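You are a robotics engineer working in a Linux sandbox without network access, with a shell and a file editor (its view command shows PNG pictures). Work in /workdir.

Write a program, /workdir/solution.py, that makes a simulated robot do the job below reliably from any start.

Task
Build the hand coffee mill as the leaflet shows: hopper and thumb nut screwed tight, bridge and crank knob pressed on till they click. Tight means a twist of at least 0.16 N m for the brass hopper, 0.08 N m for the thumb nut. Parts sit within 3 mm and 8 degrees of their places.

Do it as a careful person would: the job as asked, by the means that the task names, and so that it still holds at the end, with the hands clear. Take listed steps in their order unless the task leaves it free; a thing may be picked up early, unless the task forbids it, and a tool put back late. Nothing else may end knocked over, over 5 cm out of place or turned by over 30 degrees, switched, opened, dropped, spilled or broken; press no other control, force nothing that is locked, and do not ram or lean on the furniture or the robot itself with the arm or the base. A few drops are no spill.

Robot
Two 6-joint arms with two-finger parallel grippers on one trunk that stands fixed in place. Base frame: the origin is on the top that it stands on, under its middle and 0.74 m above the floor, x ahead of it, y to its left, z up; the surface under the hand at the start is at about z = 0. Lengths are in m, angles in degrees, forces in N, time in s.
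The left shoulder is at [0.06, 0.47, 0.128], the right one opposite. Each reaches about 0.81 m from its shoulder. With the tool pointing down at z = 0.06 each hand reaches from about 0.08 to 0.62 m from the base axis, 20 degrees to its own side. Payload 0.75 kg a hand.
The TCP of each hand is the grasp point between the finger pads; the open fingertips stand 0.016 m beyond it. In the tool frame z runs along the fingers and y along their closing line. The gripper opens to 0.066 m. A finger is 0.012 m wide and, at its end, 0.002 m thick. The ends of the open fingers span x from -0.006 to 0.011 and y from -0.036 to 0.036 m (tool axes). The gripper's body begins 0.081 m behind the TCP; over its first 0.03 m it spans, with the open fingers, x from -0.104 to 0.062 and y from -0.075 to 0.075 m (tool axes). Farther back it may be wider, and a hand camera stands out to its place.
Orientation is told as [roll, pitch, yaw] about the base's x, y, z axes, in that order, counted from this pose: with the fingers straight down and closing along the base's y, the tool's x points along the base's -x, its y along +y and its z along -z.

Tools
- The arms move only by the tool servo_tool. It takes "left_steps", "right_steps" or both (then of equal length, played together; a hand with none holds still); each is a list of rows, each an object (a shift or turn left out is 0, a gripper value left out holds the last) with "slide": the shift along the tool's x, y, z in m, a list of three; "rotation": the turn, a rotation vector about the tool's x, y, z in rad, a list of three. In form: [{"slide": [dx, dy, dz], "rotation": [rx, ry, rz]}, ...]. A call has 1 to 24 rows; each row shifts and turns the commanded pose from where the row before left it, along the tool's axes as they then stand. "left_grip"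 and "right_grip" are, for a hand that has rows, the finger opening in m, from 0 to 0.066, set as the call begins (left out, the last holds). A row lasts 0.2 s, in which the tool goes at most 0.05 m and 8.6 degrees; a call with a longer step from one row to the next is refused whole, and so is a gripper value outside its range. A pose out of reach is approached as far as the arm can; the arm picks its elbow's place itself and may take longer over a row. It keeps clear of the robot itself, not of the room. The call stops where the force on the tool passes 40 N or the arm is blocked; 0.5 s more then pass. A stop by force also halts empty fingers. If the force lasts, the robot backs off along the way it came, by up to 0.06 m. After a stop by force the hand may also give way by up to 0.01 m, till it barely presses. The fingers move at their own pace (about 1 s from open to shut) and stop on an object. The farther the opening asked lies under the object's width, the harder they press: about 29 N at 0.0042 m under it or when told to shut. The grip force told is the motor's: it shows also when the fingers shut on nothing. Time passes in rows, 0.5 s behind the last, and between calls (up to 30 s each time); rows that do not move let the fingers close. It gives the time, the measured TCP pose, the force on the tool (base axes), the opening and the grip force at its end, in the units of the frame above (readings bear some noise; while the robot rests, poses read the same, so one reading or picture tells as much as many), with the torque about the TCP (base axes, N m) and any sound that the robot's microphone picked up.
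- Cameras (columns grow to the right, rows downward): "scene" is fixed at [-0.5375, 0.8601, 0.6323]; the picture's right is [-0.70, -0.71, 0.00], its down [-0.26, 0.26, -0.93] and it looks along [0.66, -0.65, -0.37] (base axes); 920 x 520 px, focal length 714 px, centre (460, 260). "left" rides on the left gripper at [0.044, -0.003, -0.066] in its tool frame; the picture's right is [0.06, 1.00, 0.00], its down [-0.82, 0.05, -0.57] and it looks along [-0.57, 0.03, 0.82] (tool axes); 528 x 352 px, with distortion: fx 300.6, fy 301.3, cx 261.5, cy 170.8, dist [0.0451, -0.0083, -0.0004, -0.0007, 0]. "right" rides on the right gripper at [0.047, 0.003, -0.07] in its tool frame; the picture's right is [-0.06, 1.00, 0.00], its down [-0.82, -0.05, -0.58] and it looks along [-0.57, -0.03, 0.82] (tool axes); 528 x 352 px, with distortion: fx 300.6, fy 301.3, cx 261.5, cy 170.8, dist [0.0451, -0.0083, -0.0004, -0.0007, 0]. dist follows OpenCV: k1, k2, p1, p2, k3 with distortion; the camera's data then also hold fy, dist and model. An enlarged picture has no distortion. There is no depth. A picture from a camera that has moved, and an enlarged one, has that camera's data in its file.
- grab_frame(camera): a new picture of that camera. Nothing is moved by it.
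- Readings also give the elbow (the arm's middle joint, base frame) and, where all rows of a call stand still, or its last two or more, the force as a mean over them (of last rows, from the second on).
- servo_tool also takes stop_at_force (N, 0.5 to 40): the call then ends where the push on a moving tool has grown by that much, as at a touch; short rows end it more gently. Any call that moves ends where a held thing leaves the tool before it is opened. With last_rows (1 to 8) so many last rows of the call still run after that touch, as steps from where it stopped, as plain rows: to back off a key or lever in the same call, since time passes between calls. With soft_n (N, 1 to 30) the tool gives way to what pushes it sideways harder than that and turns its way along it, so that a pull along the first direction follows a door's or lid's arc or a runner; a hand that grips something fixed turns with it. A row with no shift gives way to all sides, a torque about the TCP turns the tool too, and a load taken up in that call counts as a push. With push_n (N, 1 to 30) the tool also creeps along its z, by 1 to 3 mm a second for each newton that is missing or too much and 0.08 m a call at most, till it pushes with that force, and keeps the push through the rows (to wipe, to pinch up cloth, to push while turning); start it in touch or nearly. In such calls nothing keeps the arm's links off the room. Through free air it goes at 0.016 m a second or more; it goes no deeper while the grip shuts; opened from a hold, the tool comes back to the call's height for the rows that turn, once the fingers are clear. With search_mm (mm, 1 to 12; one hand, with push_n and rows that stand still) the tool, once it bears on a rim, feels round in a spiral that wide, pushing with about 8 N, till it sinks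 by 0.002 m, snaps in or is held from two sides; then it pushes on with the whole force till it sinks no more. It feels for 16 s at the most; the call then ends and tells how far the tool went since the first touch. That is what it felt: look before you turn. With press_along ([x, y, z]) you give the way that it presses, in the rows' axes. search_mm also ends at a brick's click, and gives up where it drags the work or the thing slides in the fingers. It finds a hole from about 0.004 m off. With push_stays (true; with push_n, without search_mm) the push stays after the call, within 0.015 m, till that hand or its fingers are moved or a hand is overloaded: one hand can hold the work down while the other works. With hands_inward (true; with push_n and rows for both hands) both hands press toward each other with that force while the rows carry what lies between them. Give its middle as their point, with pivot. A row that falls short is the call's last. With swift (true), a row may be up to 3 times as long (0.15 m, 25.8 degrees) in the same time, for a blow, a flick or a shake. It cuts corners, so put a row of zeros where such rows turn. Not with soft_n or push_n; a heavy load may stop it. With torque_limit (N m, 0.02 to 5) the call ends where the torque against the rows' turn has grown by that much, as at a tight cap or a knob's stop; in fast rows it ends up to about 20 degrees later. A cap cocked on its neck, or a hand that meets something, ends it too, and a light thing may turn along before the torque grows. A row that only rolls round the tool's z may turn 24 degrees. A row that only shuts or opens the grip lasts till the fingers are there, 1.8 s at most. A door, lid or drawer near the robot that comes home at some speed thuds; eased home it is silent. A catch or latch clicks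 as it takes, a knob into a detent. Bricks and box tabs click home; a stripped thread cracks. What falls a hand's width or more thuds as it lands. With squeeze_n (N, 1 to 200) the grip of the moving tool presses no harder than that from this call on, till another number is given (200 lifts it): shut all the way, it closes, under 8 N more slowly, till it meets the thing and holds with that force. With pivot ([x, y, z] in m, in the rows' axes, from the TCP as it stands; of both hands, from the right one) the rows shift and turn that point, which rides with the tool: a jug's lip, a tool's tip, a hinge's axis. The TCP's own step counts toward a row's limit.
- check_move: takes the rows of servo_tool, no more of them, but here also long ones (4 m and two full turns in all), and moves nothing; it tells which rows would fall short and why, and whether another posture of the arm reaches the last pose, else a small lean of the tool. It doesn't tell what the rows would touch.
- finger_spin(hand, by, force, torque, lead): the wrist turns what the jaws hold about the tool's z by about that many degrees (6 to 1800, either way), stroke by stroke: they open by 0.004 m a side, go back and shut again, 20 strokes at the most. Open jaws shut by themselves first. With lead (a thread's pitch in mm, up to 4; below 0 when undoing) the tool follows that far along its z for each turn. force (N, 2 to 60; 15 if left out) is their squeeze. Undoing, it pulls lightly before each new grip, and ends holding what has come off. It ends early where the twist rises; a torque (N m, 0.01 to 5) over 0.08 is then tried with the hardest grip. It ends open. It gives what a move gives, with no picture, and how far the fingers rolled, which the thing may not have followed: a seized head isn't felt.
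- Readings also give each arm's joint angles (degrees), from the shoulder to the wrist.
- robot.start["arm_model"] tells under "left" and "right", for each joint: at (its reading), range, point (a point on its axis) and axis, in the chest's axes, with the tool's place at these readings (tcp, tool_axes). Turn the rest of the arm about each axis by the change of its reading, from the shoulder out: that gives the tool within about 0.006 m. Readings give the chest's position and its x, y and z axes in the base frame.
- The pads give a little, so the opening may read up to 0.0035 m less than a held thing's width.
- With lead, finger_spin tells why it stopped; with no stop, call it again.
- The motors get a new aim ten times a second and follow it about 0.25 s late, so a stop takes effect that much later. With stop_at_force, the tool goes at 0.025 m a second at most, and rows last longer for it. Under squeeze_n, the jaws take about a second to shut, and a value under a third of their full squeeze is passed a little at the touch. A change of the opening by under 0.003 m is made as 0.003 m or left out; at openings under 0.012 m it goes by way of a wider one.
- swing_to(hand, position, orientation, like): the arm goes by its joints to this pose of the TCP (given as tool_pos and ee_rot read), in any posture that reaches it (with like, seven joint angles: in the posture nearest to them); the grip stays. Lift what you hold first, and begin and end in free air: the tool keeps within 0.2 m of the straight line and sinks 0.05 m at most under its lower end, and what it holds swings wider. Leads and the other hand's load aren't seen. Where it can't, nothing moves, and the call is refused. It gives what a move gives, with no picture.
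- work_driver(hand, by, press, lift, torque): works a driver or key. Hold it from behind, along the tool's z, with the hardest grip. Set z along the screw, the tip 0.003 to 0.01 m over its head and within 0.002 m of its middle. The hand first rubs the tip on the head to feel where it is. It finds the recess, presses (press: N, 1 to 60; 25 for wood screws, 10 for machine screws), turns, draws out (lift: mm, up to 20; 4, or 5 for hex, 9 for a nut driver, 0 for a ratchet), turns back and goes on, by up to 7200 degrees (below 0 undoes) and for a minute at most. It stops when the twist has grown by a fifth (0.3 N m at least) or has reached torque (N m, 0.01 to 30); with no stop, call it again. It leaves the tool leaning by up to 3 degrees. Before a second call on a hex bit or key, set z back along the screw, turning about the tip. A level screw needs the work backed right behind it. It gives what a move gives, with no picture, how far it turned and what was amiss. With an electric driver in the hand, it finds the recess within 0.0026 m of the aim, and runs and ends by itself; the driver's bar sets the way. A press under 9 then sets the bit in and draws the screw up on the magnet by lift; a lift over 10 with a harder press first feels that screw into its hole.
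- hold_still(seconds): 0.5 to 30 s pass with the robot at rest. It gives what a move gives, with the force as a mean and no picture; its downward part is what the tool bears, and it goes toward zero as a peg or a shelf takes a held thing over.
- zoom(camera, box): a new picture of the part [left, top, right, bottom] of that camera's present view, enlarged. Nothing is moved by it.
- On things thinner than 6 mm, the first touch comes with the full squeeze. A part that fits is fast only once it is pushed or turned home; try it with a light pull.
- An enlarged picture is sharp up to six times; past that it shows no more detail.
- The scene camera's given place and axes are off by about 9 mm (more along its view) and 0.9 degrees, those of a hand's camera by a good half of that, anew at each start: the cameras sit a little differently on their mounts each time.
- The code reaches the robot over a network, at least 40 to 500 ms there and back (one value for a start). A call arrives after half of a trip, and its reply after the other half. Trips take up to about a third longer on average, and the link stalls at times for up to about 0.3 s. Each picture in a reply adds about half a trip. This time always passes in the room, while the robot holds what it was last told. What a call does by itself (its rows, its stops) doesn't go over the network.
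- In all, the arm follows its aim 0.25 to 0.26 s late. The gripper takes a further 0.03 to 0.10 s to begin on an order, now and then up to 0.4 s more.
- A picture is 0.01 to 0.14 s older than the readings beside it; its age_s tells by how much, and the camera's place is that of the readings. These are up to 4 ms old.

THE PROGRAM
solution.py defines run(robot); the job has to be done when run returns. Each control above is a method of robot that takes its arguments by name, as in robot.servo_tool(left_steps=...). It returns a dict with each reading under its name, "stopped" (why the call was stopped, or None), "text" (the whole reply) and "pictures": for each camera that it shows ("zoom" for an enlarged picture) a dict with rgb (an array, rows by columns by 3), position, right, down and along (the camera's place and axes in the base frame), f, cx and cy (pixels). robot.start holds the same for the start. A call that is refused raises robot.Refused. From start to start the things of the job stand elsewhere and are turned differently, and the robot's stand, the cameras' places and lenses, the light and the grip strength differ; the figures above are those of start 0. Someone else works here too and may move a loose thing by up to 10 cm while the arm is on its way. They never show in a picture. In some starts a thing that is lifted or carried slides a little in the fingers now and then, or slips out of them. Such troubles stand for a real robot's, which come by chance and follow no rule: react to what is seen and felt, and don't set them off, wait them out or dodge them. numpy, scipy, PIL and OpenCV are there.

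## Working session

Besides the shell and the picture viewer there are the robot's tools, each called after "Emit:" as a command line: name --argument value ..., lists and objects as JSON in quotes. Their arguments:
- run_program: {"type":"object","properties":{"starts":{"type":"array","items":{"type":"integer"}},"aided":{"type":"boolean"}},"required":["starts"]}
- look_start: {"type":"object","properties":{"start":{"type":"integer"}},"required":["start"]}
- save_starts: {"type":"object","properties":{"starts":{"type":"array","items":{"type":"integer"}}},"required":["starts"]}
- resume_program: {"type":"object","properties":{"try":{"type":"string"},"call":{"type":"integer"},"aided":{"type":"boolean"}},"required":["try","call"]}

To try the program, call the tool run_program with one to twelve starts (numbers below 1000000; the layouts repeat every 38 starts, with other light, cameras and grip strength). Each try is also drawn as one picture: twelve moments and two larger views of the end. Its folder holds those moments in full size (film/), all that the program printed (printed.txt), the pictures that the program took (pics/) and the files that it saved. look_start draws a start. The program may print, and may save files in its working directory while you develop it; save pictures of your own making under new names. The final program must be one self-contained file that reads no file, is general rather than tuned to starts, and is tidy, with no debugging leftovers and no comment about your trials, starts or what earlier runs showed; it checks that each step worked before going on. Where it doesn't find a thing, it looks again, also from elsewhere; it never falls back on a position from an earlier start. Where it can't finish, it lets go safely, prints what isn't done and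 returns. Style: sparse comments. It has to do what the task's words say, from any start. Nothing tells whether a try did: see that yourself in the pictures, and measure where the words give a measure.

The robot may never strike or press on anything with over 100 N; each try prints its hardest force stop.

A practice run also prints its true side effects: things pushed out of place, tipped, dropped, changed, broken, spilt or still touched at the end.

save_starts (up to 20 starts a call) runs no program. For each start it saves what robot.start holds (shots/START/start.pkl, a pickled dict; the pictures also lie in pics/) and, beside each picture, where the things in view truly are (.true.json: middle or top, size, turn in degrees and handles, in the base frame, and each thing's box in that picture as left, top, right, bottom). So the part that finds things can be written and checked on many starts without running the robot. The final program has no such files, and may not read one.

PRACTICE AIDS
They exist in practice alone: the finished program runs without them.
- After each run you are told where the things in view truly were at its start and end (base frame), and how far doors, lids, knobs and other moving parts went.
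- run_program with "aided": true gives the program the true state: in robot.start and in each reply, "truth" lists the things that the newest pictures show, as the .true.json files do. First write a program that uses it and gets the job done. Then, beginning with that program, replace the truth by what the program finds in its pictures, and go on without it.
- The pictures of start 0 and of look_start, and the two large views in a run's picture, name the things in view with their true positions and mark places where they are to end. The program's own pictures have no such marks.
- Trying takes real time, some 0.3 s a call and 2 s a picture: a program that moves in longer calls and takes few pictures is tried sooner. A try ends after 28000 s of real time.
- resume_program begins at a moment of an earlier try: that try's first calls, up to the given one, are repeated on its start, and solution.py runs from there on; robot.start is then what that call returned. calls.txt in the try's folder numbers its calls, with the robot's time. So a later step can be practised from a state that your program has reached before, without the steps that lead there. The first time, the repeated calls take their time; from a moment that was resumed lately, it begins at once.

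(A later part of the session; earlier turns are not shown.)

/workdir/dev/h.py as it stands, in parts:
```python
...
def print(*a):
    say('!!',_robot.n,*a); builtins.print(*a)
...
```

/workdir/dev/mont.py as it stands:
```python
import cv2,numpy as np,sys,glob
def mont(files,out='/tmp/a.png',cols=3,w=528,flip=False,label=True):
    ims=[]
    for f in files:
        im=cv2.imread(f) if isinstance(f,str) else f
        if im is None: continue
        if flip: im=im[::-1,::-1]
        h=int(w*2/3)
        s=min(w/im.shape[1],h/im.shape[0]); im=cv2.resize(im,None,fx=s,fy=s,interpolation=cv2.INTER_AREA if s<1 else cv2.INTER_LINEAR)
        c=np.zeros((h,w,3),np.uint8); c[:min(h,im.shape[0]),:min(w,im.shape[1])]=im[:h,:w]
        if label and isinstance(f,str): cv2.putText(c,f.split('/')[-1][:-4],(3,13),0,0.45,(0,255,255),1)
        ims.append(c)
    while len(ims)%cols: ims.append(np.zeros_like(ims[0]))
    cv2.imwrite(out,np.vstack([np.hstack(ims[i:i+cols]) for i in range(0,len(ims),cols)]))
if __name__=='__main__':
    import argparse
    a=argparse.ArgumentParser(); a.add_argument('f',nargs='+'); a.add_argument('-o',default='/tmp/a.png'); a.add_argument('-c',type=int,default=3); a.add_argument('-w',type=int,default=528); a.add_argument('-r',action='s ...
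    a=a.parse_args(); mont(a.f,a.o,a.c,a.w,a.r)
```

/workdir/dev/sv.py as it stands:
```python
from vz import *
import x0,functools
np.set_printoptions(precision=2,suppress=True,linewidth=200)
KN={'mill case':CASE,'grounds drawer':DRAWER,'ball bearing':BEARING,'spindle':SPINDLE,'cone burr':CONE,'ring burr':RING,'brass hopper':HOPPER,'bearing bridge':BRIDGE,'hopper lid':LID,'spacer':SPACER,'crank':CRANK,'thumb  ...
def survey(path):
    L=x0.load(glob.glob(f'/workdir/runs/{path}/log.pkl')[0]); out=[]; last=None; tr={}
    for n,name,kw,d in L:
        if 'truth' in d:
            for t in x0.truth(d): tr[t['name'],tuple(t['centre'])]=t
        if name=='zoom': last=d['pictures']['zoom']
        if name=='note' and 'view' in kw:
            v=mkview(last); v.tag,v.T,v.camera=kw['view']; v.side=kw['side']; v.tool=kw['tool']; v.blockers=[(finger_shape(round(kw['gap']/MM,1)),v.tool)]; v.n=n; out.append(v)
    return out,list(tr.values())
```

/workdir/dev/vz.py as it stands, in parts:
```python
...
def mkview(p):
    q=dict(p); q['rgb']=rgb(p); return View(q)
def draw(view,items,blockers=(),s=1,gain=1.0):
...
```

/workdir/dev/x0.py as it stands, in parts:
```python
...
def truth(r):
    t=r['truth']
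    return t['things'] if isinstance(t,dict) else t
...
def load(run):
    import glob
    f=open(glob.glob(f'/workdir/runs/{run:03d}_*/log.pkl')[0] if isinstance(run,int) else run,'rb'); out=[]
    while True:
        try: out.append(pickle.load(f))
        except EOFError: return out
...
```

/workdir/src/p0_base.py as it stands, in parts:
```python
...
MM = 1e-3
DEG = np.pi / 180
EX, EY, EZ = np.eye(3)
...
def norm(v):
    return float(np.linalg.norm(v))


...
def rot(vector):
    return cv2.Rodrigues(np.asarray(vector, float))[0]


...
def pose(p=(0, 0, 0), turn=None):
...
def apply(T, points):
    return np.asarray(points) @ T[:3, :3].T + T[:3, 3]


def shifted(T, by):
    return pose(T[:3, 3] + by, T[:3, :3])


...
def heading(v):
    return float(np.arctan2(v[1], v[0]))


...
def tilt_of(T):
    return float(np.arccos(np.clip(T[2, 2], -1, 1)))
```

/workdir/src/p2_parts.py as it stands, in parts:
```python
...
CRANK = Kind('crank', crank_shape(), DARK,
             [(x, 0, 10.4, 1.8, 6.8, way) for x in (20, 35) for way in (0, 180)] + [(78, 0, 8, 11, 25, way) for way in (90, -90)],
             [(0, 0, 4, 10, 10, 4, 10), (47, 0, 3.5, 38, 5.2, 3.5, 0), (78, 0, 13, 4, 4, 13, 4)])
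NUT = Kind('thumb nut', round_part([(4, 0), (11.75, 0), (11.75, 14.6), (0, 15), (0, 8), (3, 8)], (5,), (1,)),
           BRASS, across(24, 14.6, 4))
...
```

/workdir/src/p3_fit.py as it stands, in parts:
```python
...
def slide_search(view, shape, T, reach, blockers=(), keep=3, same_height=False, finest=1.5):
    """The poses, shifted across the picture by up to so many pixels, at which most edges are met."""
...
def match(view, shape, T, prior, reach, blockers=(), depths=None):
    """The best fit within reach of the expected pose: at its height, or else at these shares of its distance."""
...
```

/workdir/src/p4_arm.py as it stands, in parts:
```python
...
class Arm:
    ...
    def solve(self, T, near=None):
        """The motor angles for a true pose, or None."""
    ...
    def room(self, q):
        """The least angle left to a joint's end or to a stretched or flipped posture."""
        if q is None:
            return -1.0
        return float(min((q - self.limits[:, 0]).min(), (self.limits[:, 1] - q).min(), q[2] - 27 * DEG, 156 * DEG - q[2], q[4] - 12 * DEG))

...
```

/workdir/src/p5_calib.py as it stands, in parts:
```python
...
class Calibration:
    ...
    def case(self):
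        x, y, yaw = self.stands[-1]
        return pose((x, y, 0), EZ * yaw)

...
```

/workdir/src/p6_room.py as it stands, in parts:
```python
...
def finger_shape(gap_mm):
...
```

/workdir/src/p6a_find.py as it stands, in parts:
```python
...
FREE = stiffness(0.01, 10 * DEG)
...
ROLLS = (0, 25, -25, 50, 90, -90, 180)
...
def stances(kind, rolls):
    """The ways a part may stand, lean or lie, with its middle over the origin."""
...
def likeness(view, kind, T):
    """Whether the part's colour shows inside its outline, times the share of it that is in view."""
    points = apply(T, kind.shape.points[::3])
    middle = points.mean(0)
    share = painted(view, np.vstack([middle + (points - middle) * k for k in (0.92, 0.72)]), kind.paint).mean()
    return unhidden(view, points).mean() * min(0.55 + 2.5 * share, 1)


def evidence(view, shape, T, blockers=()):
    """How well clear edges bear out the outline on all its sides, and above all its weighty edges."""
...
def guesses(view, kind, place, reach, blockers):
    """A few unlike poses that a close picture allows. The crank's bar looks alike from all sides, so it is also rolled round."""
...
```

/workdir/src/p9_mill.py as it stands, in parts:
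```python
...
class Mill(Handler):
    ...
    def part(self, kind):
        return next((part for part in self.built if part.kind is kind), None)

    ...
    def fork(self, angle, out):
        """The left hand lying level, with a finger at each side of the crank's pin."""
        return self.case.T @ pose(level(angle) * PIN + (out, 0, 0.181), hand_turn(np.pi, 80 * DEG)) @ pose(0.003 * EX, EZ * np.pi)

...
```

View /tmp/a.png

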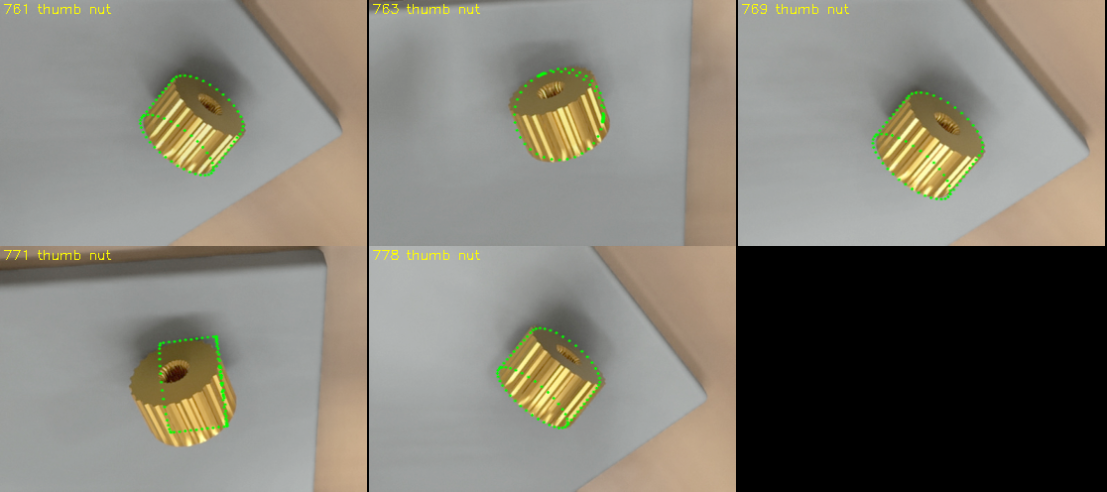

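```bash
cd /workdir; cat src/p1_shape.py src/p3_fit.py; sed -n 1,20p src/p6a_find.py; cat dev/t8.py | head -30; cat dev/x0.py
```

```text
# ---------------------------------------------------------------- shapes

class Shape:
    """Solids that hide what lies behind them, and the edges that show in a picture. Built in mm."""

    def __init__(self):
        self.points, self.tangents, self.weights = np.zeros((0, 3)), np.zeros((0, 3)), np.zeros(0)
        self.bands, self.walls, self.hulls = np.zeros((0, 6)), [], []
        self.corners = np.zeros((0, 3))

    def _add(self, points, tangents, weight):
        self.points = np.vstack([self.points, points * MM])
        self.tangents = np.vstack([self.tangents, tangents])
        self.weights = np.r_[self.weights, np.full(len(points), weight)]
        return self

    def circle(self, r, z, n=40, at=(0, 0), weight=1.0, arc=(0, 360)):
        a = (arc[0] + (np.arange(n) + 0.5) / n * (arc[1] - arc[0])) * DEG
        ring = np.c_[at[0] + r * np.cos(a), at[1] + r * np.sin(a), np.full(n, z)]
        return self._add(ring, np.c_[-np.sin(a), np.cos(a), np.zeros(n)], weight)

    def line(self, a, b, n=12, weight=1.0):
        a, b = np.array(a, float), np.array(b, float)
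        s = (np.arange(n)[:, None] + 0.5) / n
        return self._add(a + s * (b - a), np.tile(unit(b - a), (n, 1)), weight)

    def loop(self, corners, n=12, weight=1.0):
        for a, b in zip(corners, corners[1:] + corners[:1]):
            self.line(a, b, n, weight)
        return self

    def wall(self, r0, z0, r1, z1, n=8, at=(0, 0), weight=1.0):
        """The two outlines of a round wall, which depend on where it is seen from."""
        self.walls.append((np.array([r0, z0, r1, z1, *at]) * MM, n, weight))
        return self

    def lathe(self, profile, at=(0, 0)):
        p = np.array(profile, float)
        bands = np.c_[p, np.roll(p, -1, 0), np.tile(at, (len(p), 1))]
        self.bands = np.vstack([self.bands, bands[np.maximum(bands[:, 0], bands[:, 2]) > 0] * MM])
        r, a = p[:, 0].max(), np.arange(12) * np.pi / 6
        rims = [np.c_[at[0] + r * np.cos(a), at[1] + r * np.sin(a), np.full(12, z)] for z in (p[:, 1].min(), p[:, 1].max())]
        self.corners = np.vstack([self.corners, np.vstack(rims) * MM])
        return self

    def hull(self, corners):
        corners = np.array(corners, float) * MM
        self.hulls.append(np.unique(ConvexHull(corners).equations.round(9), axis=0))
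        self.corners = np.vstack([self.corners, corners])
        return self

    def block(self, xs, ys, zs):
        return self.hull([(x, y, z) for x in xs for y in ys for z in zs])

    def turned(self, profile, unseen=(), walls=(), at=(0, 0)):
        """A round solid with a circle at each corner of its profile."""
        for k, (r, z) in enumerate(profile):
            if r > 0 and k not in unseen:
                self.circle(r, z, int(np.clip(3 * r, 14, 48)), at)
        for k in walls:
            self.wall(*profile[k], *profile[k + 1], int(np.clip(0.7 * abs(profile[k + 1][1] - profile[k][1]), 4, 16)), at)
        return self.lathe(profile, at)

    def bare(self):
        edges = copy(self)
        edges.hulls = []
        return edges

    def edges(self, eye):
        points, tangents, weights = [self.points], [self.tangents], [self.weights]
        for (r0, z0, r1, z1, x, y), n, weight in self.walls:
            e = eye - (x, y, 0)
            cosine = (r0 + (r1 - r0) * (e[2] - z0) / (z1 - z0)) / (np.hypot(e[0], e[1]) + 1e-9)
            for side in (-1, 1):
                out = level(heading(e) + side * np.arccos(np.clip(cosine, -1, 1)))
                a, b = out * (r0 + 2e-5) + (x, y, z0), out * (r1 + 2e-5) + (x, y, z1)
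                points.append(a + (np.arange(n)[:, None] + 0.5) / n * (b - a))
                tangents.append(np.tile(unit(b - a), (n, 1)))
                weights.append(np.full(n, weight if abs(cosine) < 0.98 else 0.0))
        return np.vstack(points), np.vstack(tangents), np.concatenate(weights)

    def hides(self, points, eye, skin=0.5 * MM):
        """Which of the points cannot be seen from the eye."""
        rays = eye - points
        reach = np.linalg.norm(rays, axis=1)
        rays = rays / reach[:, None]
        hidden = np.zeros(len(points), bool)
        with np.errstate(divide='ignore', invalid='ignore'):
            for planes in self.hulls:
                rate = rays @ planes[:, :3].T
                t = -(points @ planes[:, :3].T + planes[:, 3]) / np.where(abs(rate) < 1e-9, 1e-9, rate)
                first = np.maximum(np.where(rate < 0, t, -1).max(1), 0)
                hidden |= np.minimum(np.where(rate >= 0, t, 9).min(1), reach) - first > skin
            if len(self.bands):
                r0, z0, r1, z1, x, y = self.bands.T
                px, py, pz = points[:, :1] - x, points[:, 1:2] - y, points[:, 2:] - z0
                dx, dy, dz = rays[:, :1], rays[:, 1:2], rays[:, 2:]
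                flat = abs(z1 - z0) < 1e-7
                t = -pz / dz
                r = np.hypot(px + t * dx, py + t * dy)
                hit = flat & (t > skin) & (t < reach[:, None]) & ((r - r0) * (r - r1) < 0)
                slope = (r1 - r0) / np.where(flat, 1, z1 - z0)
                rim = r0 + slope * pz
                a = dx * dx + dy * dy - (slope * dz) ** 2
                b = px * dx + py * dy - rim * slope * dz
                root = np.sqrt(b * b - a * (px * px + py * py - rim * rim))
                for t in ((-b + root) / a, (-b - root) / a):
                    z = pz + t * dz
                    hit |= ~flat & (t > skin) & (t < reach[:, None]) & (z * (z - z1 + z0) < 0)
                hidden |= hit.any(1)
        return hidden


class Group:
    """Several shapes, each at its pose, taken as one."""

    def __init__(self, members):
        self.members = [(shape, T, inv(T)) for shape, T in members]
        self.corners = np.vstack([apply(T, shape.corners) for shape, T in members])

    def edges(self, eye):
        each = [(T, *shape.edges(apply(back, eye))) for shape, T, back in self.members]
        return [np.concatenate(same) for same in zip(*[(apply(T, p), t @ T[:3, :3].T, w) for T, p, t, w in each])]

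    def hides(self, points, eye):
        hidden = np.zeros(len(points), bool)
        for shape, _, back in self.members:
            hidden[~hidden] = shape.hides(apply(back, points[~hidden]), apply(back, eye))
        return hidden

# ---------------------------------------------------------------- fitting a shape to pictures

SLIDE = 24


class View:
    """An undistorted picture, the camera's pose and what of the robot stands in the way."""

    def __init__(self, picture):
        self.rgb = picture['rgb']
        self.f, self.centre = picture['f'], np.array([picture['cx'], picture['cy']]) - 0.5
        self.size = np.array(self.rgb.shape[1::-1])
        self.told = pose(picture['position'], squared_up(np.c_[picture['right'], picture['down'], picture['along']]))
        self.camera, self.blockers, self.grains = self.told, [], {}
        self.tone = cv2.GaussianBlur(self.rgb.astype(np.float32), (0, 0), 0.7) + 25

    @property
    def eye(self):
        return self.camera[:3, 3]

    def local(self, points):
        return (np.asarray(points) - self.eye) @ self.camera[:3, :3]

    def pixels(self, points):
        points = self.local(points)
        return points[..., :2] / np.maximum(points[..., 2:], 1e-3) * self.f + self.centre

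    def rays(self, pixels):
        xy = (np.asarray(pixels, float) - self.centre) / self.f
        return unit(np.concatenate([xy, np.ones_like(xy[..., :1])], -1) @ self.camera[:3, :3].T)

    def at_height(self, pixels, z):
        rays = self.rays(pixels)
        return self.eye + rays * ((z - self.eye[2]) / np.minimum(rays[..., 2:], -0.02))

    def inside(self, pixels, margin=2):
        return ((pixels > margin) & (pixels < self.size - 1 - margin)).all(-1)

    def steps(self, pixels, normals, reach):
        """The change in tone along each normal from -reach to reach pixels, and the tone there."""
        along = np.arange(-reach - 1, reach + 2, dtype=np.float32)[None, :, None]
        line = pixels[:, None].astype(np.float32) + along * normals[:, None].astype(np.float32)
        aside = (normals[:, None, ::-1] * (1, -1)).astype(np.float32)
        tone = sum(cv2.remap(self.tone, line + k * aside, None, cv2.INTER_LINEAR, borderMode=cv2.BORDER_REPLICATE)
                   for k in (-2.5, -1.25, 0, 1.25, 2.5)) / 5
        change = (tone[:, 2:] - tone[:, :-2]) / 2
        grey = change.mean(2, keepdims=True)
        return np.sqrt(grey[..., 0] ** 2 + 2 * ((change - grey) ** 2).mean(2)), tone[:, 1:-1].mean(2)

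    def grain(self, pitch):
        """The direction of the edges, doubled and weighed by how clear they are, in cells of so many pixels."""
        if pitch not in self.grains:
            soft = np.log(cv2.GaussianBlur(self.tone, (0, 0), 0.35 * pitch))
            small = cv2.resize(soft, None, fx=1 / pitch, fy=1 / pitch, interpolation=cv2.INTER_AREA)
            gx, gy = (cv2.Sobel(small, cv2.CV_32F, *d, ksize=3, scale=0.125) for d in ((1, 0), (0, 1)))
            xx, xy, yy = (gx * gx).mean(2), (gx * gy).mean(2), (gy * gy).mean(2)
            size = np.sqrt(xx + yy)
            worth = clarity(0.7 * size) * size / np.maximum(cv2.dilate(size, np.ones((3, 3))), 1e-6) / (xx + yy + 1e-9)
            self.grains[pitch] = [np.pad(a * worth, SLIDE + 2) for a in (xx - yy, 2 * xy)]
        return self.grains[pitch]


def outline(view, shape, T, blockers=()):
    """The visible edge points of a shape: places, pixels, normals in the picture, weights and indices."""
    eye = apply(inv(T), view.eye)
    local, tangents, weights = shape.edges(eye)
    points = apply(T, local)
    pixels = view.pixels(points)
    keep = np.flatnonzero((weights > 0) & (view.local(points)[:, 2] > 0.01) & view.inside(pixels, 3))
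    keep = keep[~shape.hides(local[keep], eye)]
    for other, where in [*view.blockers, *blockers]:
        back = inv(where)
        keep = keep[~other.hides(apply(back, points[keep]), apply(back, view.eye))]
    points, pixels = points[keep], pixels[keep]
    way = unit(view.pixels(points + 1e-4 * tangents[keep] @ T[:3, :3].T) - pixels)
    return points, pixels, way[:, ::-1] * (1, -1), weights[keep], keep


def clarity(strength):
    return strength ** 2 / (strength ** 2 + 0.022 ** 2)


def nearest_edges(view, pixels, normals, spread):
    """For each point the likeliest edge along its normal: its distance in pixels and how much it counts."""
    reach = int(np.clip(2.5 * spread, 3, 60))
    s, tone = view.steps(pixels, normals, reach)
    peak = (s[:, 1:-1] >= s[:, :-2]) & (s[:, 1:-1] > s[:, 2:])
    mid = (s / tone)[:, 1:-1]
    away = np.arange(1 - reach, reach)
    worth = peak * clarity(mid) * (mid / (mid.max(1, keepdims=True) + 1e-9)) ** 0.3 * np.exp(-0.5 * (away / spread) ** 2)
    rows, best = np.arange(len(s)), worth.argmax(1)
    a, b, c = s[rows, best], s[rows, best + 1], s[rows, best + 2]
    return away[best] + np.clip(0.5 * (a - c) / (a - 2 * b + c - 1e-9), -0.5, 0.5), (clarity(mid) * peak)[rows, best]


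def pixel_rates(view, points, normals, origin):
    """How far each point moves along its normal for a shift of the shape and a turn about its origin."""
    local = view.local(points)
    shift = view.f / local[:, 2:] * np.c_[normals, -(normals * local[:, :2]).sum(1) / local[:, 2]] @ view.camera[:3, :3].T
    return np.c_[shift, np.cross(points - origin, shift)]


def stiffness(shift, turn):
    return np.diag(1 / np.r_[np.broadcast_to(shift, 3), np.broadcast_to(turn, 3)] ** 2)


class Fit:
    def __init__(self, T, score, count, firmness):
        self.T, self.score, self.count, self.firmness = T, score, count, firmness


def refine(views, shape, T, prior, blockers=(), spreads=(6, 4, 3, 2, 1.5, 1.2), around=None):
    """Moves the pose till the shape's edges lie on the pictures' edges; the prior ties it to where it is expected."""
    around = T if around is None else around
    score, count, H = 0.0, 0, np.zeros((6, 6))
    for spread in spreads:
        rates, misses, counts, weights = [], [], [], []
        for view in views:
            points, pixels, normals, weight, _ = outline(view, shape, T, blockers)
            if len(points):
                miss, clear = nearest_edges(view, pixels, normals, spread)
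                rates.append(pixel_rates(view, points, normals, T[:3, 3]))
                misses.append(miss)
                counts.append(clear * weight)
                weights.append(weight)
        if not rates:
            return Fit(T, 0.0, 0, H)
        J, miss, worth = np.vstack(rates), np.concatenate(misses), np.concatenate(counts)
        pull, step = gap_to(T, around), np.zeros(6)
        for _ in range(4):
            w = worth / (1 + ((miss - J @ step) / (0.6 * spread)) ** 2) ** 2 / (0.7 + 0.5 * spread) ** 2
            H = (J.T * w) @ J
            step = np.linalg.solve(H + prior, J.T @ (w * miss) + prior @ pull)
        T = nudged(T, step)
        count = len(miss)
        score = float(worth @ np.exp(-0.5 * (miss - J @ step) ** 2) / np.concatenate(weights).sum())
    return Fit(T, score, count, H)


def slide_search(view, shape, T, reach, blockers=(), keep=3, same_height=False, finest=1.5):
    """The poses, shifted across the picture by up to so many pixels, at which most edges are met."""
    points, pixels, normals, weights, _ = outline(view, shape, T, blockers)
    if len(pixels) < 12:
        return []
    pitch = max(finest, np.ceil(2 * reach / SLIDE) / 2)
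    radius = max(int(reach / pitch), 1)
    u, v = (np.round((pixels + 0.5) / pitch - 0.5).astype(int) + SLIDE + 2 - radius).T
    cos2, sin2 = (sliding_window_view(a, (2 * radius + 1,) * 2)[v, u] for a in view.grain(pitch))
    nx, ny = normals.T.astype(np.float32)[..., None, None]
    total = np.tensordot(weights.astype(np.float32), np.maximum(cos2 * (nx * nx - ny * ny) + sin2 * (2 * nx * ny), 0) ** 2, 1)
    away = np.arange(-radius, radius + 1)
    total = cv2.GaussianBlur(total, (0, 0), 0.6) * (1 - 0.1 * (away ** 2 + away[:, None] ** 2) / radius ** 2)
    rows, cols = np.nonzero(total >= cv2.dilate(total, np.ones((5, 5))))
    anchor, found = points.mean(0), []
    for k in np.argsort(-total[rows, cols])[:keep]:
        pixel = view.pixels(anchor) + pitch * np.array([away[cols[k]], away[rows[k]]])
        there = view.at_height(pixel, anchor[2]) if same_height else view.eye + view.rays(pixel) * norm(anchor - view.eye)
        found.append((float(total[rows[k], cols[k]] / weights.sum()), shifted(T, there - anchor)))
    return found


def match(view, shape, T, prior, reach, blockers=(), depths=None):
    """The best fit within reach of the expected pose: at its height, or else at these shares of its distance."""
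    ray = apply(T, shape.corners.mean(0)) - view.eye
    pixels = min(reach * view.f / norm(ray), 170)
    starts = [T] + [start for depth in depths or (1,)
                    for _, start in slide_search(view, shape, shifted(T, (depth - 1) * ray), pixels, blockers, 2, not depths)]
    fits = [refine([view], shape, start, prior, blockers, (10, 8, 6, 4, 3, 2, 1.5, 1.2)[0 if depths else 2:]) for start in starts]
    return max(fits, key=lambda fit: fit.score * min(fit.count, 40))


# ---------------------------------------------------------------- finding things on the table

FLAT = stiffness((0.02, 0.02, 1.5 * MM), (0.5 * DEG, 0.5 * DEG, 10 * DEG))
FREE = stiffness(0.01, 10 * DEG)
WIDE = (10, 8, 6, 4, 3, 2, 1.5, 1.2)
ROLLS = (0, 25, -25, 50, 90, -90, 180)


def unhidden(view, points, blockers=()):
    seen = view.inside(view.pixels(points)) & (view.local(points)[:, 2] > 0.01)
    for shape, where in [*view.blockers, *blockers]:
        back = inv(where)
        seen[seen] = ~shape.hides(apply(back, points[seen]), apply(back, view.eye))
    return seen


def tones(view, points):
    u, v = np.clip(view.pixels(points).round().astype(int), 0, view.size - 1).T
from notes import *
import pickle,time,itertools
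data=pickle.load(open('/tmp/crank.pkl','rb'))
data=[d for d in data if d['truth']['foot_top_z'][1]<0.09]
for d in data:
    v=View(dict(rgb=cv2.imdecode(d['rgb'],1),f=d['f'],cx=d['centre'][0]+.5,cy=d['centre'][1]+.5,position=d['camera'][:3,3],right=d['camera'][:3,0],down=d['camera'][:3,1],along=d['camera'][:3,2]))
    v.blockers=[(finger_shape(d['gap']),d['tool'])]; d['v']=v
for a,b in itertools.combinations(data,2):
    if a['truth']['centre']!=b['truth']['centre'] or a['truth']['yaw']!=b['truth']['yaw']: continue
    t=a['truth']; c=np.array(t['centre']); ang=np.arccos(unit(a['v'].eye-c)@unit(b['v'].eye-c))/DEG
    if ang<20 or ang>75: continue
    t0=time.time()
    for d in (a,b):
        if 'g' not in d: d['g']=guesses(d['v'],CRANK,c*(1,1,0)+(0.005,0.005,0),0.025,[])
    res=sorted([agreed([a['v'],b['v']],CRANK,T,d['v'].eye,[]) for d in (a,b) for r,T in d['g']],key=lambda i:-i[0]); r,T=res[0]
    alt=next((x for x,A in res if norm(gap_to(A,T)[3:])>20*DEG),0)
    print(a['tag'],b['tag'][-4:],f"{ang:.0f} true y{t['yaw']:.0f} t{t['tilt']} | {r:.2f} y{heading(T[:3,0])/DEG:.0f} t{tilt_of(T)/DEG:.0f} alt {alt:.2f}",((apply(T,CRANK.middle)-c)/MM).round(1),round(time.time()-t0,1))
import numpy as np, cv2, time, os, pickle
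from scipy.spatial.transform import Rotation as Rot
R0=np.diag([-1.,1.,-1.])
def rot_of(rpy): return Rot.from_euler('xyz',rpy,degrees=True).as_matrix()@R0
def rpy_of(R): return Rot.from_matrix(R@R0).as_euler('xyz',degrees=True)
def save(n,p): cv2.imwrite(n+'.png',p['rgb'][:,:,::-1])
CAM={'left':np.array([0.044,-0.003,-0.066]),'right':np.array([0.047,0.003,-0.07])}
def unit(v): v=np.array(v,float); return v/np.linalg.norm(v)
def view_pose(hand,P,dist,yaw,pitch):
    R=rot_of([0,pitch,yaw])
    al=R@unit([-0.57,0.03 if hand=='left' else -0.03,0.82])
    c=np.array(P)-al*dist
    return c-R@CAM[hand],R
def proj(p,P):
    d=np.array(P)-p['position']; z=d@p['along']
    return np.array([p['cx']+p['f']*(d@p['right'])/z,p['cy']+p['f']*(d@p['down'])/z]),z
def truth(r):
    t=r['truth']
    return t['things'] if isinstance(t,dict) else t
class Log:
    def __init__(s,robot):
        s.r=robot; s.start=robot.start; s.Refused=robot.Refused; s.f=open('log.pkl','wb'); s.n=0
        s.put('start',{},robot.start)
    def put(s,name,kw,r):
        d={k:v for k,v in r.items() if k not in('pictures','scene','left','right')}
        d['pictures']={}
        for c,p in r.get('pictures',{}).items():
            q={k:v for k,v in p.items() if k!='rgb'}
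            q['jpg']=cv2.imencode('.jpg',p['rgb'][:,:,::-1],[1,96,cv2.IMWRITE_JPEG_SAMPLING_FACTOR,cv2.IMWRITE_JPEG_SAMPLING_FACTOR_444])[1].tobytes()
            d['pictures'][c]=q
        pickle.dump((s.n,name,kw,d),s.f); s.f.flush()
    def note(s,**kw): s.put('note',kw,{})
    def __getattr__(s,name):
        fn=getattr(s.r,name)
        def call(**kw):
            s.n+=1
            t0=__import__('time').time(); r=fn(**kw); s.put(name,kw,{**r,'wall':__import__('time').time()-t0}); return r
        return call
def load(run):
    import glob
    f=open(glob.glob(f'/workdir/runs/{run:03d}_*/log.pkl')[0] if isinstance(run,int) else run,'rb'); out=[]
    while True:
        try: out.append(pickle.load(f))
        except EOFError: return out
def rgb(p): return cv2.imdecode(np.frombuffer(p['jpg'],np.uint8),1)[:,:,::-1]
class Kin:
    def __init__(s,start,hand):
        m=start['arm_model'][hand]; k=[0,1,3,4,5,6]
        s.q0=np.radians(np.array(m['at'])[k]); s.pt=np.array(m['point'])[k]+[0,0,0.128]; s.ax=np.array([unit(m['axis'][i]) for i in k])
        s.p=np.array(m['tcp'])+[0,0,0.128]; R=np.array(m['tool_axes']).T; u,_,v=np.linalg.svd(R); s.R=u@v
    def fk(s,q,jac=False):
        R=np.eye(3); t=np.zeros(3); A=[];P=[]
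        for a,p,d in zip(s.ax,s.pt,q-s.q0):
            A.append(R@a); P.append(R@p+t)
            Rj=Rot.from_rotvec(a*d).as_matrix(); t=t+R@(p-Rj@p); R=R@Rj
        p=R@s.p+t
        if jac:
            A=np.array(A); return p,R@s.R,np.vstack([np.cross(A,p-np.array(P)).T,A.T])
        return p,R@s.R
    def ik(s,p,R,q):
        q=q.copy()
        for i in range(20):
            p1,R1,J=s.fk(q,True); e=np.r_[p-p1,Rot.from_matrix(R@R1.T).as_rotvec()]
            q+=np.linalg.solve(J.T@J+1e-9*np.eye(6),J.T@e)
            if abs(e).max()<1e-8: break
        return q
def qof(r,h): return np.radians(np.array(r[h+'_joint angles'])[[0,1,3,4,5,6]])
```

```bash
cd /workdir/dev; cat notes.py | head -30; cat > t11.py <<'E'
from sv import *
import pickle,time
def views(run,ns):
    out={}; last=None
    for n,name,kw,d in x0.load(f'/workdir/runs/{run}/log.pkl'):
        if name=='zoom': last=d
        if name=='note' and n in ns:
            v=mkview(last['pictures']['zoom']); v.tag,v.T,v.camera=kw['view']; v.tool=kw['tool']; v.blockers=[(finger_shape(round(kw['gap']/MM,1)),v.tool)]; v.n=n; v.truth=x0.truth(last); out[n]=v
    return out
if __name__=='__main__':
    V=views('042_start44',[738,740,761,763,769,771,778,780,787,793,795,802,804,908,910,917,919,926,928,934,936])
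    pickle.dump(V,open('/tmp/nut44.pkl','wb')) if 0 else None
    for n,v in V.items():
        t=[t for t in v.truth if t['name']=='thumb nut'][0]; c=np.array(t['centre'])
        g=guesses(v,NUT,apply(v.T,NUT.middle)*(1,1,0),0.015,[])
        print(n,c,t['yaw'],t['tilt'],[(round(r,2),round(heading(T[:3,2])/DEG),round(tilt_of(T)/DEG),(apply(T,NUT.middle)/MM).round().tolist()) for r,T in g])
E
python3 t11.py
```

```text
from vz import *
def noted(run):
    L=load(f'/workdir/runs/{run}/log.pkl'); out=[]; last=None
    for n,name,kw,d in L:
        if name=='zoom': last=(n,d['pictures']['zoom'])
        if name=='note' and 'view' in kw:
            v=mkview(last[1]); k,T,cam=kw['view']; v.camera=cam; v.tool=kw['tool']; v.kw=kw
            v.blockers=[(finger_shape(round(kw['gap']/MM,1)),kw['tool'])]
            if kw['held'] and kw['tag']!='held': v.blockers.append((KB[kw['held'][0]].shape,kw['tool']@kw['held'][1]))
            out.append((last[0],k,T,v))
    return out
KB={k.name:k for k in list(globals().values()) if isinstance(k,Kind)}; KB['mill']=CASE
if __name__=='__main__':
    import argparse
    a=argparse.ArgumentParser(); a.add_argument('run'); a.add_argument('-n',type=int,nargs='*'); a.add_argument('-k',nargs='*'); a.add_argument('-g',type=float,default=1.6); a.add_argument('-c',type=int,default=3); a.add_argument('-s',type=float,default=1); a.add_argument('-x',action='store_true'); a=a.parse_args()
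    ims=[]
    for n,k,T,v in noted(a.run):
        if a.n and n not in a.n or a.k and k not in a.k: continue
        im=draw(v,[] if a.x else [(KB[k].shape,T)],s=a.s,gain=a.g); cv2.putText(im,f'{n} {k}',(3,13),0,0.45,(0,255,255),1); ims.append(im)
    mont(ims,cols=a.c,w=int(528*a.s)); print(len(ims))
738 [ 0.52 -0.25  0.01] 89.0 90 [(np.float64(0.84), 179, 91, [520.0, -248.0, 13.0]), (np.float64(0.78), -1, 89, [521.0, -248.0, 13.0]), (np.float64(0.41), 149, 28, [522.0, -248.0, 12.0]), (np.float64(0.41), 118, 43, [523.0, -247.0, 10.0])]
740 [ 0.52 -0.25  0.01] 89.0 90 [(np.float64(0.81), 179, 91, [520.0, -246.0, 12.0]), (np.float64(0.8), -1, 89, [521.0, -246.0, 12.0]), (np.float64(0.51), 37, 29, [521.0, -246.0, 12.0]), (np.float64(0.42), -117, 50, [519.0, -246.0, 15.0])]
761 [ 0.25 -0.2   0.02] -75.0 90 [(np.float64(0.56), -9, 43, [254.0, -197.0, 19.0]), (np.float64(0.46), 151, 27, [255.0, -196.0, 14.0]), (np.float64(0.45), -156, 25, [254.0, -198.0, 18.0]), (np.float64(0.36), -14, 29, [253.0, -197.0, 18.0])]
763 [ 0.25 -0.2   0.02] -75.0 90 [(np.float64(0.47), 30, 44, [253.0, -198.0, 20.0]), (np.float64(0.43), -89, 50, [253.0, -198.0, 20.0]), (np.float64(0.4), -143, 27, [251.0, -196.0, 23.0]), (np.float64(0.37), 37, 25, [253.0, -198.0, 20.0])]
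769 [ 0.25 -0.2   0.02] -75.0 90 [(np.float64(0.57), -4, 44, [252.0, -199.0, 23.0]), (np.float64(0.52), 136, 33, [255.0, -195.0, 13.0]), (np.float64(0.5), -177, 22, [255.0, -197.0, 16.0]), (np.float64(0.48), 152, 27, [255.0, -196.0, 14.0])]
771 [ 0.25 -0.2   0.02] -75.0 90 [(np.float64(0.48), 85, 22, [254.0, -198.0, 20.0]), (np.float64(0.44), 60, 22, [250.0, -197.0, 24.0]), (np.float64(0.33), 128, 29, [257.0, -198.0, 16.0]), (np.float64(0.32), -179, 38, [252.0, -198.0, 19.0])]
778 [ 0.25 -0.2   0.02] -75.0 90 [(np.float64(0.39), 0, 30, [253.0, -197.0, 12.0]), (np.float64(0.39), 2, 51, [255.0, -197.0, 15.0]), (np.float64(0.35), -143, 23, [255.0, -196.0, 11.0]), (np.float64(0.32), -111, 28, [257.0, -189.0, 4.0])]
780 [ 0.25 -0.2   0.02] -75.0 90 [(np.float64(0.48), 69, 24, [251.0, -198.0, 22.0]), (np.float64(0.46), -90, 49, [252.0, -198.0, 21.0]), (np.float64(0.44), 100, 25, [257.0, -198.0, 15.0]), (np.float64(0.38), 41, 25, [250.0, -198.0, 23.0])]
787 [ 0.25 -0.2   0.02] -75.0 90 [(np.float64(0.4), 135, 25, [258.0, -193.0, -2.0]), (np.float64(0.37), 157, 21, [258.0, -193.0, -0.0]), (np.float64(0.37), 3, 52, [254.0, -197.0, 15.0]), (np.float64(0.34), -1, 29, [253.0, -197.0, 13.0])]
793 [ 0.25 -0.2   0.02] -75.0 90 [(np.float64(0.42), 153, 19, [258.0, -193.0, 1.0]), (np.float64(0.39), 1, 32, [252.0, -197.0, 13.0]), (np.float64(0.38), -151, 54, [258.0, -195.0, 16.0]), (np.float64(0.36), 2, 52, [254.0, -196.0, 15.0])]
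795 [ 0.25 -0.2   0.02] -75.0 90 [(np.float64(0.47), 66, 23, [252.0, -198.0, 22.0]), (np.float64(0.47), 87, 21, [255.0, -198.0, 18.0]), (np.float64(0.38), 142, 24, [253.0, -198.0, 19.0]), (np.float64(0.35), 122, 28, [256.0, -198.0, 16.0])]
802 [ 0.25 -0.2   0.02] -75.0 90 [(np.float64(0.52), 4, 54, [254.0, -197.0, 17.0]), (np.float64(0.33), -3, 27, [254.0, -197.0, 13.0]), (np.float64(0.31), -40, 19, [252.0, -200.0, 13.0]), (np.float64(0.31), -144, 23, [254.0, -196.0, 12.0])]
804 [ 0.25 -0.2   0.02] -75.0 90 [(np.float64(0.49), 85, 21, [254.0, -198.0, 20.0]), (np.float64(0.42), -92, 50, [252.0, -198.0, 22.0]), (np.float64(0.41), 146, 25, [255.0, -198.0, 18.0]), (np.float64(0.41), 39, 25, [251.0, -198.0, 22.0])]
908 [ 0.25 -0.2   0.02] -75.0 90 [(np.float64(0.53), 3, 53, [255.0, -195.0, 12.0]), (np.float64(0.37), -3, 25, [252.0, -197.0, 13.0]), (np.float64(0.34), -141, 22, [254.0, -196.0, 12.0]), (np.float64(0.31), -29, 23, [250.0, -201.0, 20.0])]
910 [ 0.25 -0.2   0.02] -75.0 90 [(np.float64(0.47), 85, 22, [255.0, -198.0, 18.0]), (np.float64(0.45), 64, 22, [251.0, -198.0, 22.0]), (np.float64(0.45), -90, 49, [252.0, -198.0, 22.0]), (np.float64(0.4), 41, 25, [251.0, -198.0, 22.0])]
917 [ 0.25 -0.2   0.02] -75.0 90 [(np.float64(0.54), -8, 44, [254.0, -198.0, 19.0]), (np.float64(0.47), 151, 28, [255.0, -196.0, 14.0]), (np.float64(0.41), -151, 25, [254.0, -198.0, 18.0]), (np.float64(0.32), -148, 45, [256.0, -196.0, 16.0])]
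919 [ 0.25 -0.2   0.02] -75.0 90 [(np.float64(0.46), 95, 23, [256.0, -198.0, 17.0]), (np.float64(0.44), 61, 24, [250.0, -197.0, 24.0]), (np.float64(0.33), 173, 32, [251.0, -198.0, 18.0]), (np.float64(0.32), 157, 21, [255.0, -198.0, 17.0])]
926 [ 0.25 -0.2   0.02] -75.0 90 [(np.float64(0.52), -3, 42, [253.0, -198.0, 20.0]), (np.float64(0.48), -159, 23, [255.0, -198.0, 16.0]), (np.float64(0.47), 150, 28, [255.0, -196.0, 15.0]), (np.float64(0.41), -147, 42, [255.0, -197.0, 18.0])]
928 [ 0.25 -0.2   0.02] -75.0 90 [(np.float64(0.45), 29, 44, [252.0, -198.0, 22.0]), (np.float64(0.41), -90, 50, [254.0, -198.0, 20.0]), (np.float64(0.39), 34, 26, [253.0, -198.0, 19.0]), (np.float64(0.32), -179, 25, [254.0, -197.0, 18.0])]
934 [ 0.25 -0.2   0.02] -75.0 90 [(np.float64(0.5), -178, 23, [254.0, -198.0, 17.0]), (np.float64(0.49), 152, 28, [255.0, -196.0, 15.0]), (np.float64(0.43), -152, 26, [254.0, -199.0, 19.0]), (np.float64(0.4), -1, 47, [253.0, -198.0, 20.0])]
936 [ 0.25 -0.2   0.02] -75.0 90 [(np.float64(0.47), 95, 22, [255.0, -198.0, 18.0]), (np.float64(0.44), 69, 20, [252.0, -197.0, 22.0]), (np.float64(0.36), 41, 25, [251.0, -197.0, 22.0]), (np.float64(0.3), 180, 37, [252.0, -198.0, 19.0])]
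```

```bash
cd /workdir/dev; cat > t12.py <<'E'
from t11 import *
V=views('042_start44',[761,763,769,771,778,780])
ims=[]
for n,v in V.items():
    for h in (15,-165):
        T=pose((0.2535,-0.198,0.021),rot(EZ*h*DEG)@rot(EY*90*DEG))@pose(-NUT.middle)
        f=match(v,NUT.shape,T,FREE,0.006,depths=(1,)); T=f.T
        print(n,h,round(f.score,2),round(evidence(v,NUT.shape,T),2),round(likeness(v,NUT,T),2),round(heading(T[:3,2])/DEG),round(tilt_of(T)/DEG))
        if h==15: ims.append(draw(v,[(NUT.shape,T)],s=0.9,gain=1.3))
    place=np.array([0.2535,-0.198,0]); pixels=0.015*v.f/norm(place-v.eye)
    found=[(s,th) for T in stances(NUT,ROLLS) for s,th in slide_search(v,NUT.shape,shifted(T,place),pixels,keep=1,same_height=True)]
    found.sort(key=lambda i:-i[0]); print([(round(s,2),round(heading(T[:3,2])/DEG),round(tilt_of(T)/DEG)) for s,T in found[:8]],[(k,round(s,2),round(heading(T[:3,2])/DEG)) for k,(s,T) in enumerate(found) if abs(tilt_of(T)/DEG-90)<5][:4])
mont(ims,cols=3,w=475)
E
python3 t12.py
```

```text
761 15 0.8 0.83 1.0 15 89
761 -165 0.8 0.83 1.0 -165 90
[(0.28, -150, 25), (0.27, 0, 50), (0.26, -150, 50), (0.26, 180, 25), (0.26, 150, 25), (0.25, -90, 25), (0.25, -120, 25), (0.23, -60, 25)] [(13, 0.21, -90), (18, 0.19, 90), (19, 0.19, -150), (21, 0.19, -60)]
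763 15 0.76 0.79 1.0 15 89
763 -165 0.81 0.83 1.0 -165 91
[(0.35, 180, 25), (0.33, 30, 25), (0.33, -90, 50), (0.29, 180, 50), (0.29, -150, 25), (0.27, 30, 50), (0.26, 150, 25), (0.26, -120, 25)] [(10, 0.25, 120), (11, 0.23, -60), (16, 0.21, 90), (20, 0.2, 180)]
769 15 0.78 0.82 1.0 15 89
769 -165 0.78 0.83 1.0 -165 91
[(0.3, -150, 25), (0.27, 150, 25), (0.26, 0, 50), (0.26, -150, 50), (0.26, 180, 25), (0.25, -90, 25), (0.24, 120, 25), (0.23, -60, 25)] [(12, 0.21, -90), (14, 0.2, 90), (15, 0.2, -150), (23, 0.17, 30)]
771 15 0.76 0.8 1.0 15 89
771 -165 0.74 0.78 1.0 -165 91
[(0.33, 180, 50), (0.33, 60, 25), (0.32, 150, 25), (0.3, 90, 25), (0.3, 120, 25), (0.28, 180, 25), (0.26, 30, 25), (0.24, 0, 0)] [(9, 0.23, 180), (12, 0.22, 120), (13, 0.22, 0), (18, 0.19, -60)]
778 15 0.85 0.83 1.0 15 89
778 -165 0.85 0.83 1.0 -165 91
[(0.28, 0, 50), (0.27, 0, 25), (0.26, -150, 25), (0.26, -30, 25), (0.25, -150, 50), (0.25, 0, 0), (0.24, 60, 25), (0.22, 30, 25)] [(20, 0.2, 120), (22, 0.19, 90), (24, 0.19, -150), (25, 0.18, -90)]
780 15 0.78 0.81 1.0 15 89
780 -165 0.77 0.8 1.0 -165 91
[(0.33, 60, 25), (0.33, 180, 50), (0.3, 150, 25), (0.3, 120, 25), (0.3, 90, 25), (0.28, 30, 25), (0.28, 180, 25), (0.24, 0, 0)] [(9, 0.23, 180), (11, 0.22, 120), (12, 0.22, 0), (15, 0.21, -90)]
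```

View /tmp/a.png

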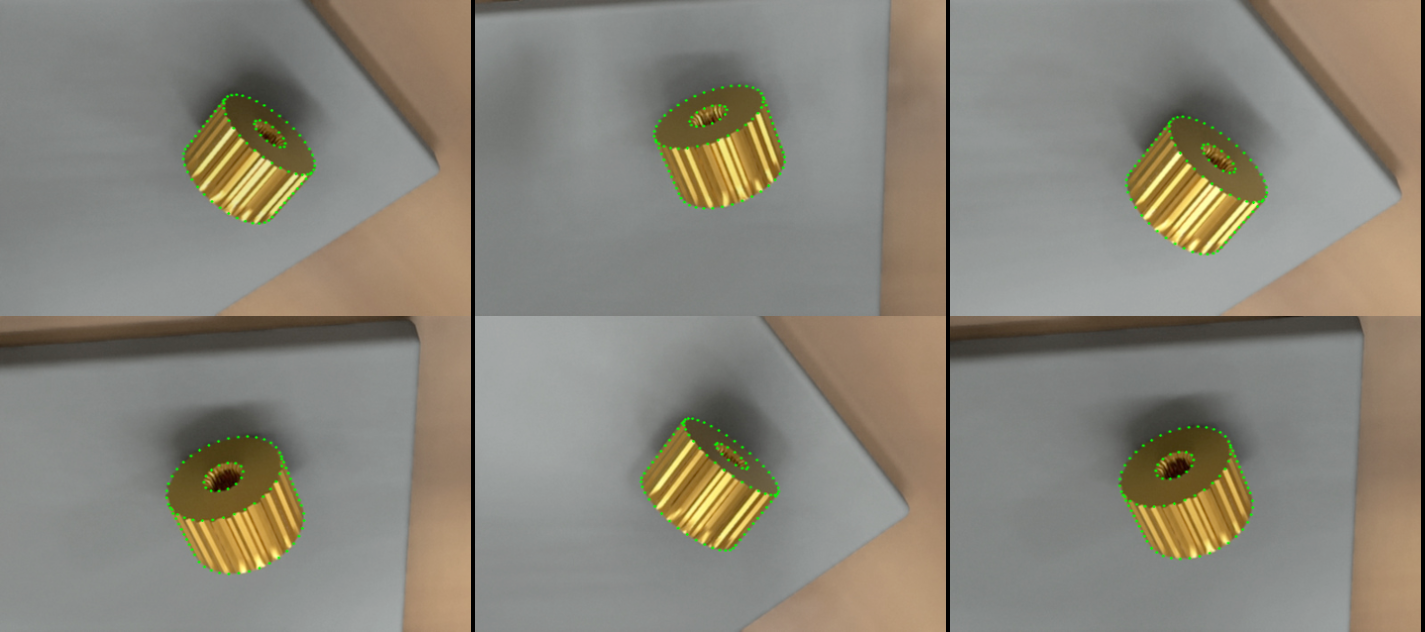

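```bash
cd /workdir/dev; head -12 vz.py; cat > ck.py <<'E'
from sv import *
import pickle
U=np.r_[[MM]*3,[DEG]*3]
G=globals()
KINDS_BY={k.name:k for k in list(G.values()) if isinstance(k,Kind)}
def ck(run,step):
    class Up(pickle.Unpickler):
        def persistent_load(s,p): return KINDS_BY[p[1]] if p[0]=='kind' else None if p[0]=='robot' else G[p[1]]
    return Up(open(f'/workdir/runs/{run}/ck_{step}.pkl','rb')).load()[0]
def lastq(run,n,side):
    return [kw['q'] for k,name,kw,d in x0.load(f'/workdir/runs/{run}/log.pkl') if name=='note' and k<=n and kw.get('side')==side][-1]
E
cat > t13.py <<'E'
from ck import *
for run in ['042_start62','042_start44','042_start63','042_start71']:
    m=ck(run,14); arm=m.left; print(run,m.case.T[:3,3],heading(m.case.T[:3,0])/DEG,heading(m.part(CRANK).T[:3,0])/DEG,arm.errors[:6]/DEG)
    for a in (-30,-15,-3,0,15,30):
        o=[]
        for out in (0.047,0.007):
            q=arm.solve(m.fork(a*DEG,out)); o.append(None if q is None else ((q/DEG).round(),round(arm.room(q)/DEG)))
        print(a,o)
print(arm.limits/DEG)
E
python3 t13.py
```

```text
import sys,glob,os
from x0 import load,rgb,Log,Kin,qof,truth,rot_of,rpy_of
from mont import mont
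for _f in sorted(glob.glob('/workdir/src/p*.py')): exec(compile(open(_f).read(),_f,'exec'))
np.set_printoptions(precision=2,suppress=True,linewidth=200)
say=lambda *a,**k:None
def mkview(p):
    q=dict(p); q['rgb']=rgb(p); return View(q)
def draw(view,items,blockers=(),s=1,gain=1.0):
    im=view.rgb[:,:,::-1].astype(np.float32)
    im=np.ascontiguousarray((255*(im/255)**(1/gain)).astype(np.uint8))
    im=cv2.resize(im,None,fx=s,fy=s,interpolation=cv2.INTER_CUBIC)
042_start62 [0.2 0.  0. ] 95.41430569174203 0.30979993277157925 [ 0.06 -0.39  0.52  0.42 -1.23 -0.87]
-30 [(array([ 47.,  -9., 147., 127.,  50.,  34.]), 9), (array([ 53.,  -4., 140., 133.,  47.,  31.]), 16)]
-15 [(array([ 50., -13., 150., 130.,  49.,  32.]), 6), (array([ 56.,  -6., 144., 137.,  46.,  28.]), 12)]
-3 [(array([ 54., -15., 152., 135.,  47.,  30.]), 4), (array([ 59.,  -8., 146., 141.,  44.,  26.]), 10)]
0 [(array([ 55., -15., 153., 136.,  46.,  29.]), 3), (array([ 60.,  -8., 146., 143.,  44.,  25.]), 10)]
15 [(array([ 61., -17., 154., 144.,  43.,  25.]), 2), (array([ 65.,  -9., 147., 150.,  42.,  20.]), 9)]
30 [(array([ 68., -16., 154., 153.,  41.,  19.]), 2), (array([ 71.,  -9., 146., 158.,  40.,  15.]), 10)]
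042_start44 [0.19 0.   0.  ] 89.20390481211054 0.07563075245536682 [ 0.84  0.54  0.18 -2.26 -2.03 -1.84]
-30 [(array([ 42.,  -6., 142., 118.,  57.,  41.]), 14), (array([ 48.,  -1., 136., 123.,  52.,  39.]), 20)]
-15 [(array([ 43.,  -9., 146., 120.,  56.,  40.]), 10), (array([ 50.,  -4., 140., 126.,  52.,  37.]), 16)]
-3 [(array([ 46., -12., 148., 122.,  54.,  39.]), 8), (array([ 53.,  -6., 142., 129.,  50.,  36.]), 14)]
0 [(array([ 47., -12., 149., 123.,  54.,  38.]), 7), (array([ 53.,  -7., 143., 130.,  50.,  35.]), 13)]
15 [(array([ 52., -15., 151., 128.,  51.,  36.]), 5), (array([ 58.,  -8., 145., 135.,  48.,  32.]), 11)]
30 [(array([ 58., -15., 152., 135.,  48.,  32.]), 4), (array([ 63.,  -9., 145., 142.,  45.,  28.]), 11)]
042_start63 [0.17 0.   0.  ] 82.56145653719382 0.24862651403250416 [-0.13  0.01 -0.3   1.85 -1.17 -2.58]
-30 [(array([ 41.,  -3., 140., 106.,  61.,  44.]), 16), (array([ 48.,   1., 135., 112.,  56.,  43.]), 21)]
-15 [(array([ 42.,  -7., 144., 107.,  61.,  44.]), 12), (array([ 49.,  -2., 139., 113.,  56.,  42.]), 17)]
-3 [(array([ 44.,  -9., 146., 109.,  60.,  43.]), 10), (array([ 51.,  -5., 141., 116.,  55.,  41.]), 15)]
0 [(array([ 44., -10., 147., 110.,  59.,  43.]), 9), (array([ 52.,  -5., 142., 116.,  54.,  40.]), 14)]
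15 [(array([ 48., -12., 150., 113.,  57.,  41.]), 6), (array([ 56.,  -7., 144., 121.,  52.,  38.]), 12)]
30 [(array([ 54., -14., 151., 119.,  53.,  39.]), 5), (array([ 61.,  -8., 145., 126.,  49.,  36.]), 11)]
042_start71 [ 0.19 -0.    0.  ] 84.27168650854375 -0.0476418165596422 [-0.36 -0.64  0.36 -0.1   1.36  0.75]
-30 [(array([ 40.,  -1., 138., 109.,  58.,  40.]), 18), (array([ 47.,   3., 133., 114.,  54.,  39.]), 23)]
-15 [(array([ 41.,  -4., 142., 110.,  58.,  39.]), 14), (array([ 48.,  -0., 137., 116.,  53.,  38.]), 19)]
-3 [(array([ 43.,  -7., 144., 112.,  57.,  38.]), 12), (array([ 50.,  -3., 139., 119.,  52.,  36.]), 17)]
0 [(array([ 43.,  -8., 145., 113.,  57.,  38.]), 11), (array([ 51.,  -3., 140., 119.,  52.,  36.]), 16)]
15 [(array([ 47., -10., 148., 116.,  54.,  37.]), 8), (array([ 55.,  -5., 142., 123.,  50.,  34.]), 14)]
30 [(array([ 53., -11., 149., 122.,  51.,  34.]), 7), (array([ 60.,  -6., 143., 129.,  47.,  31.]), 13)]
[[-175.  175.]
 [-104.   70.]
 [   2.  178.]
 [-175.  175.]
 [-105.  126.]
 [-175.  175.]]
```

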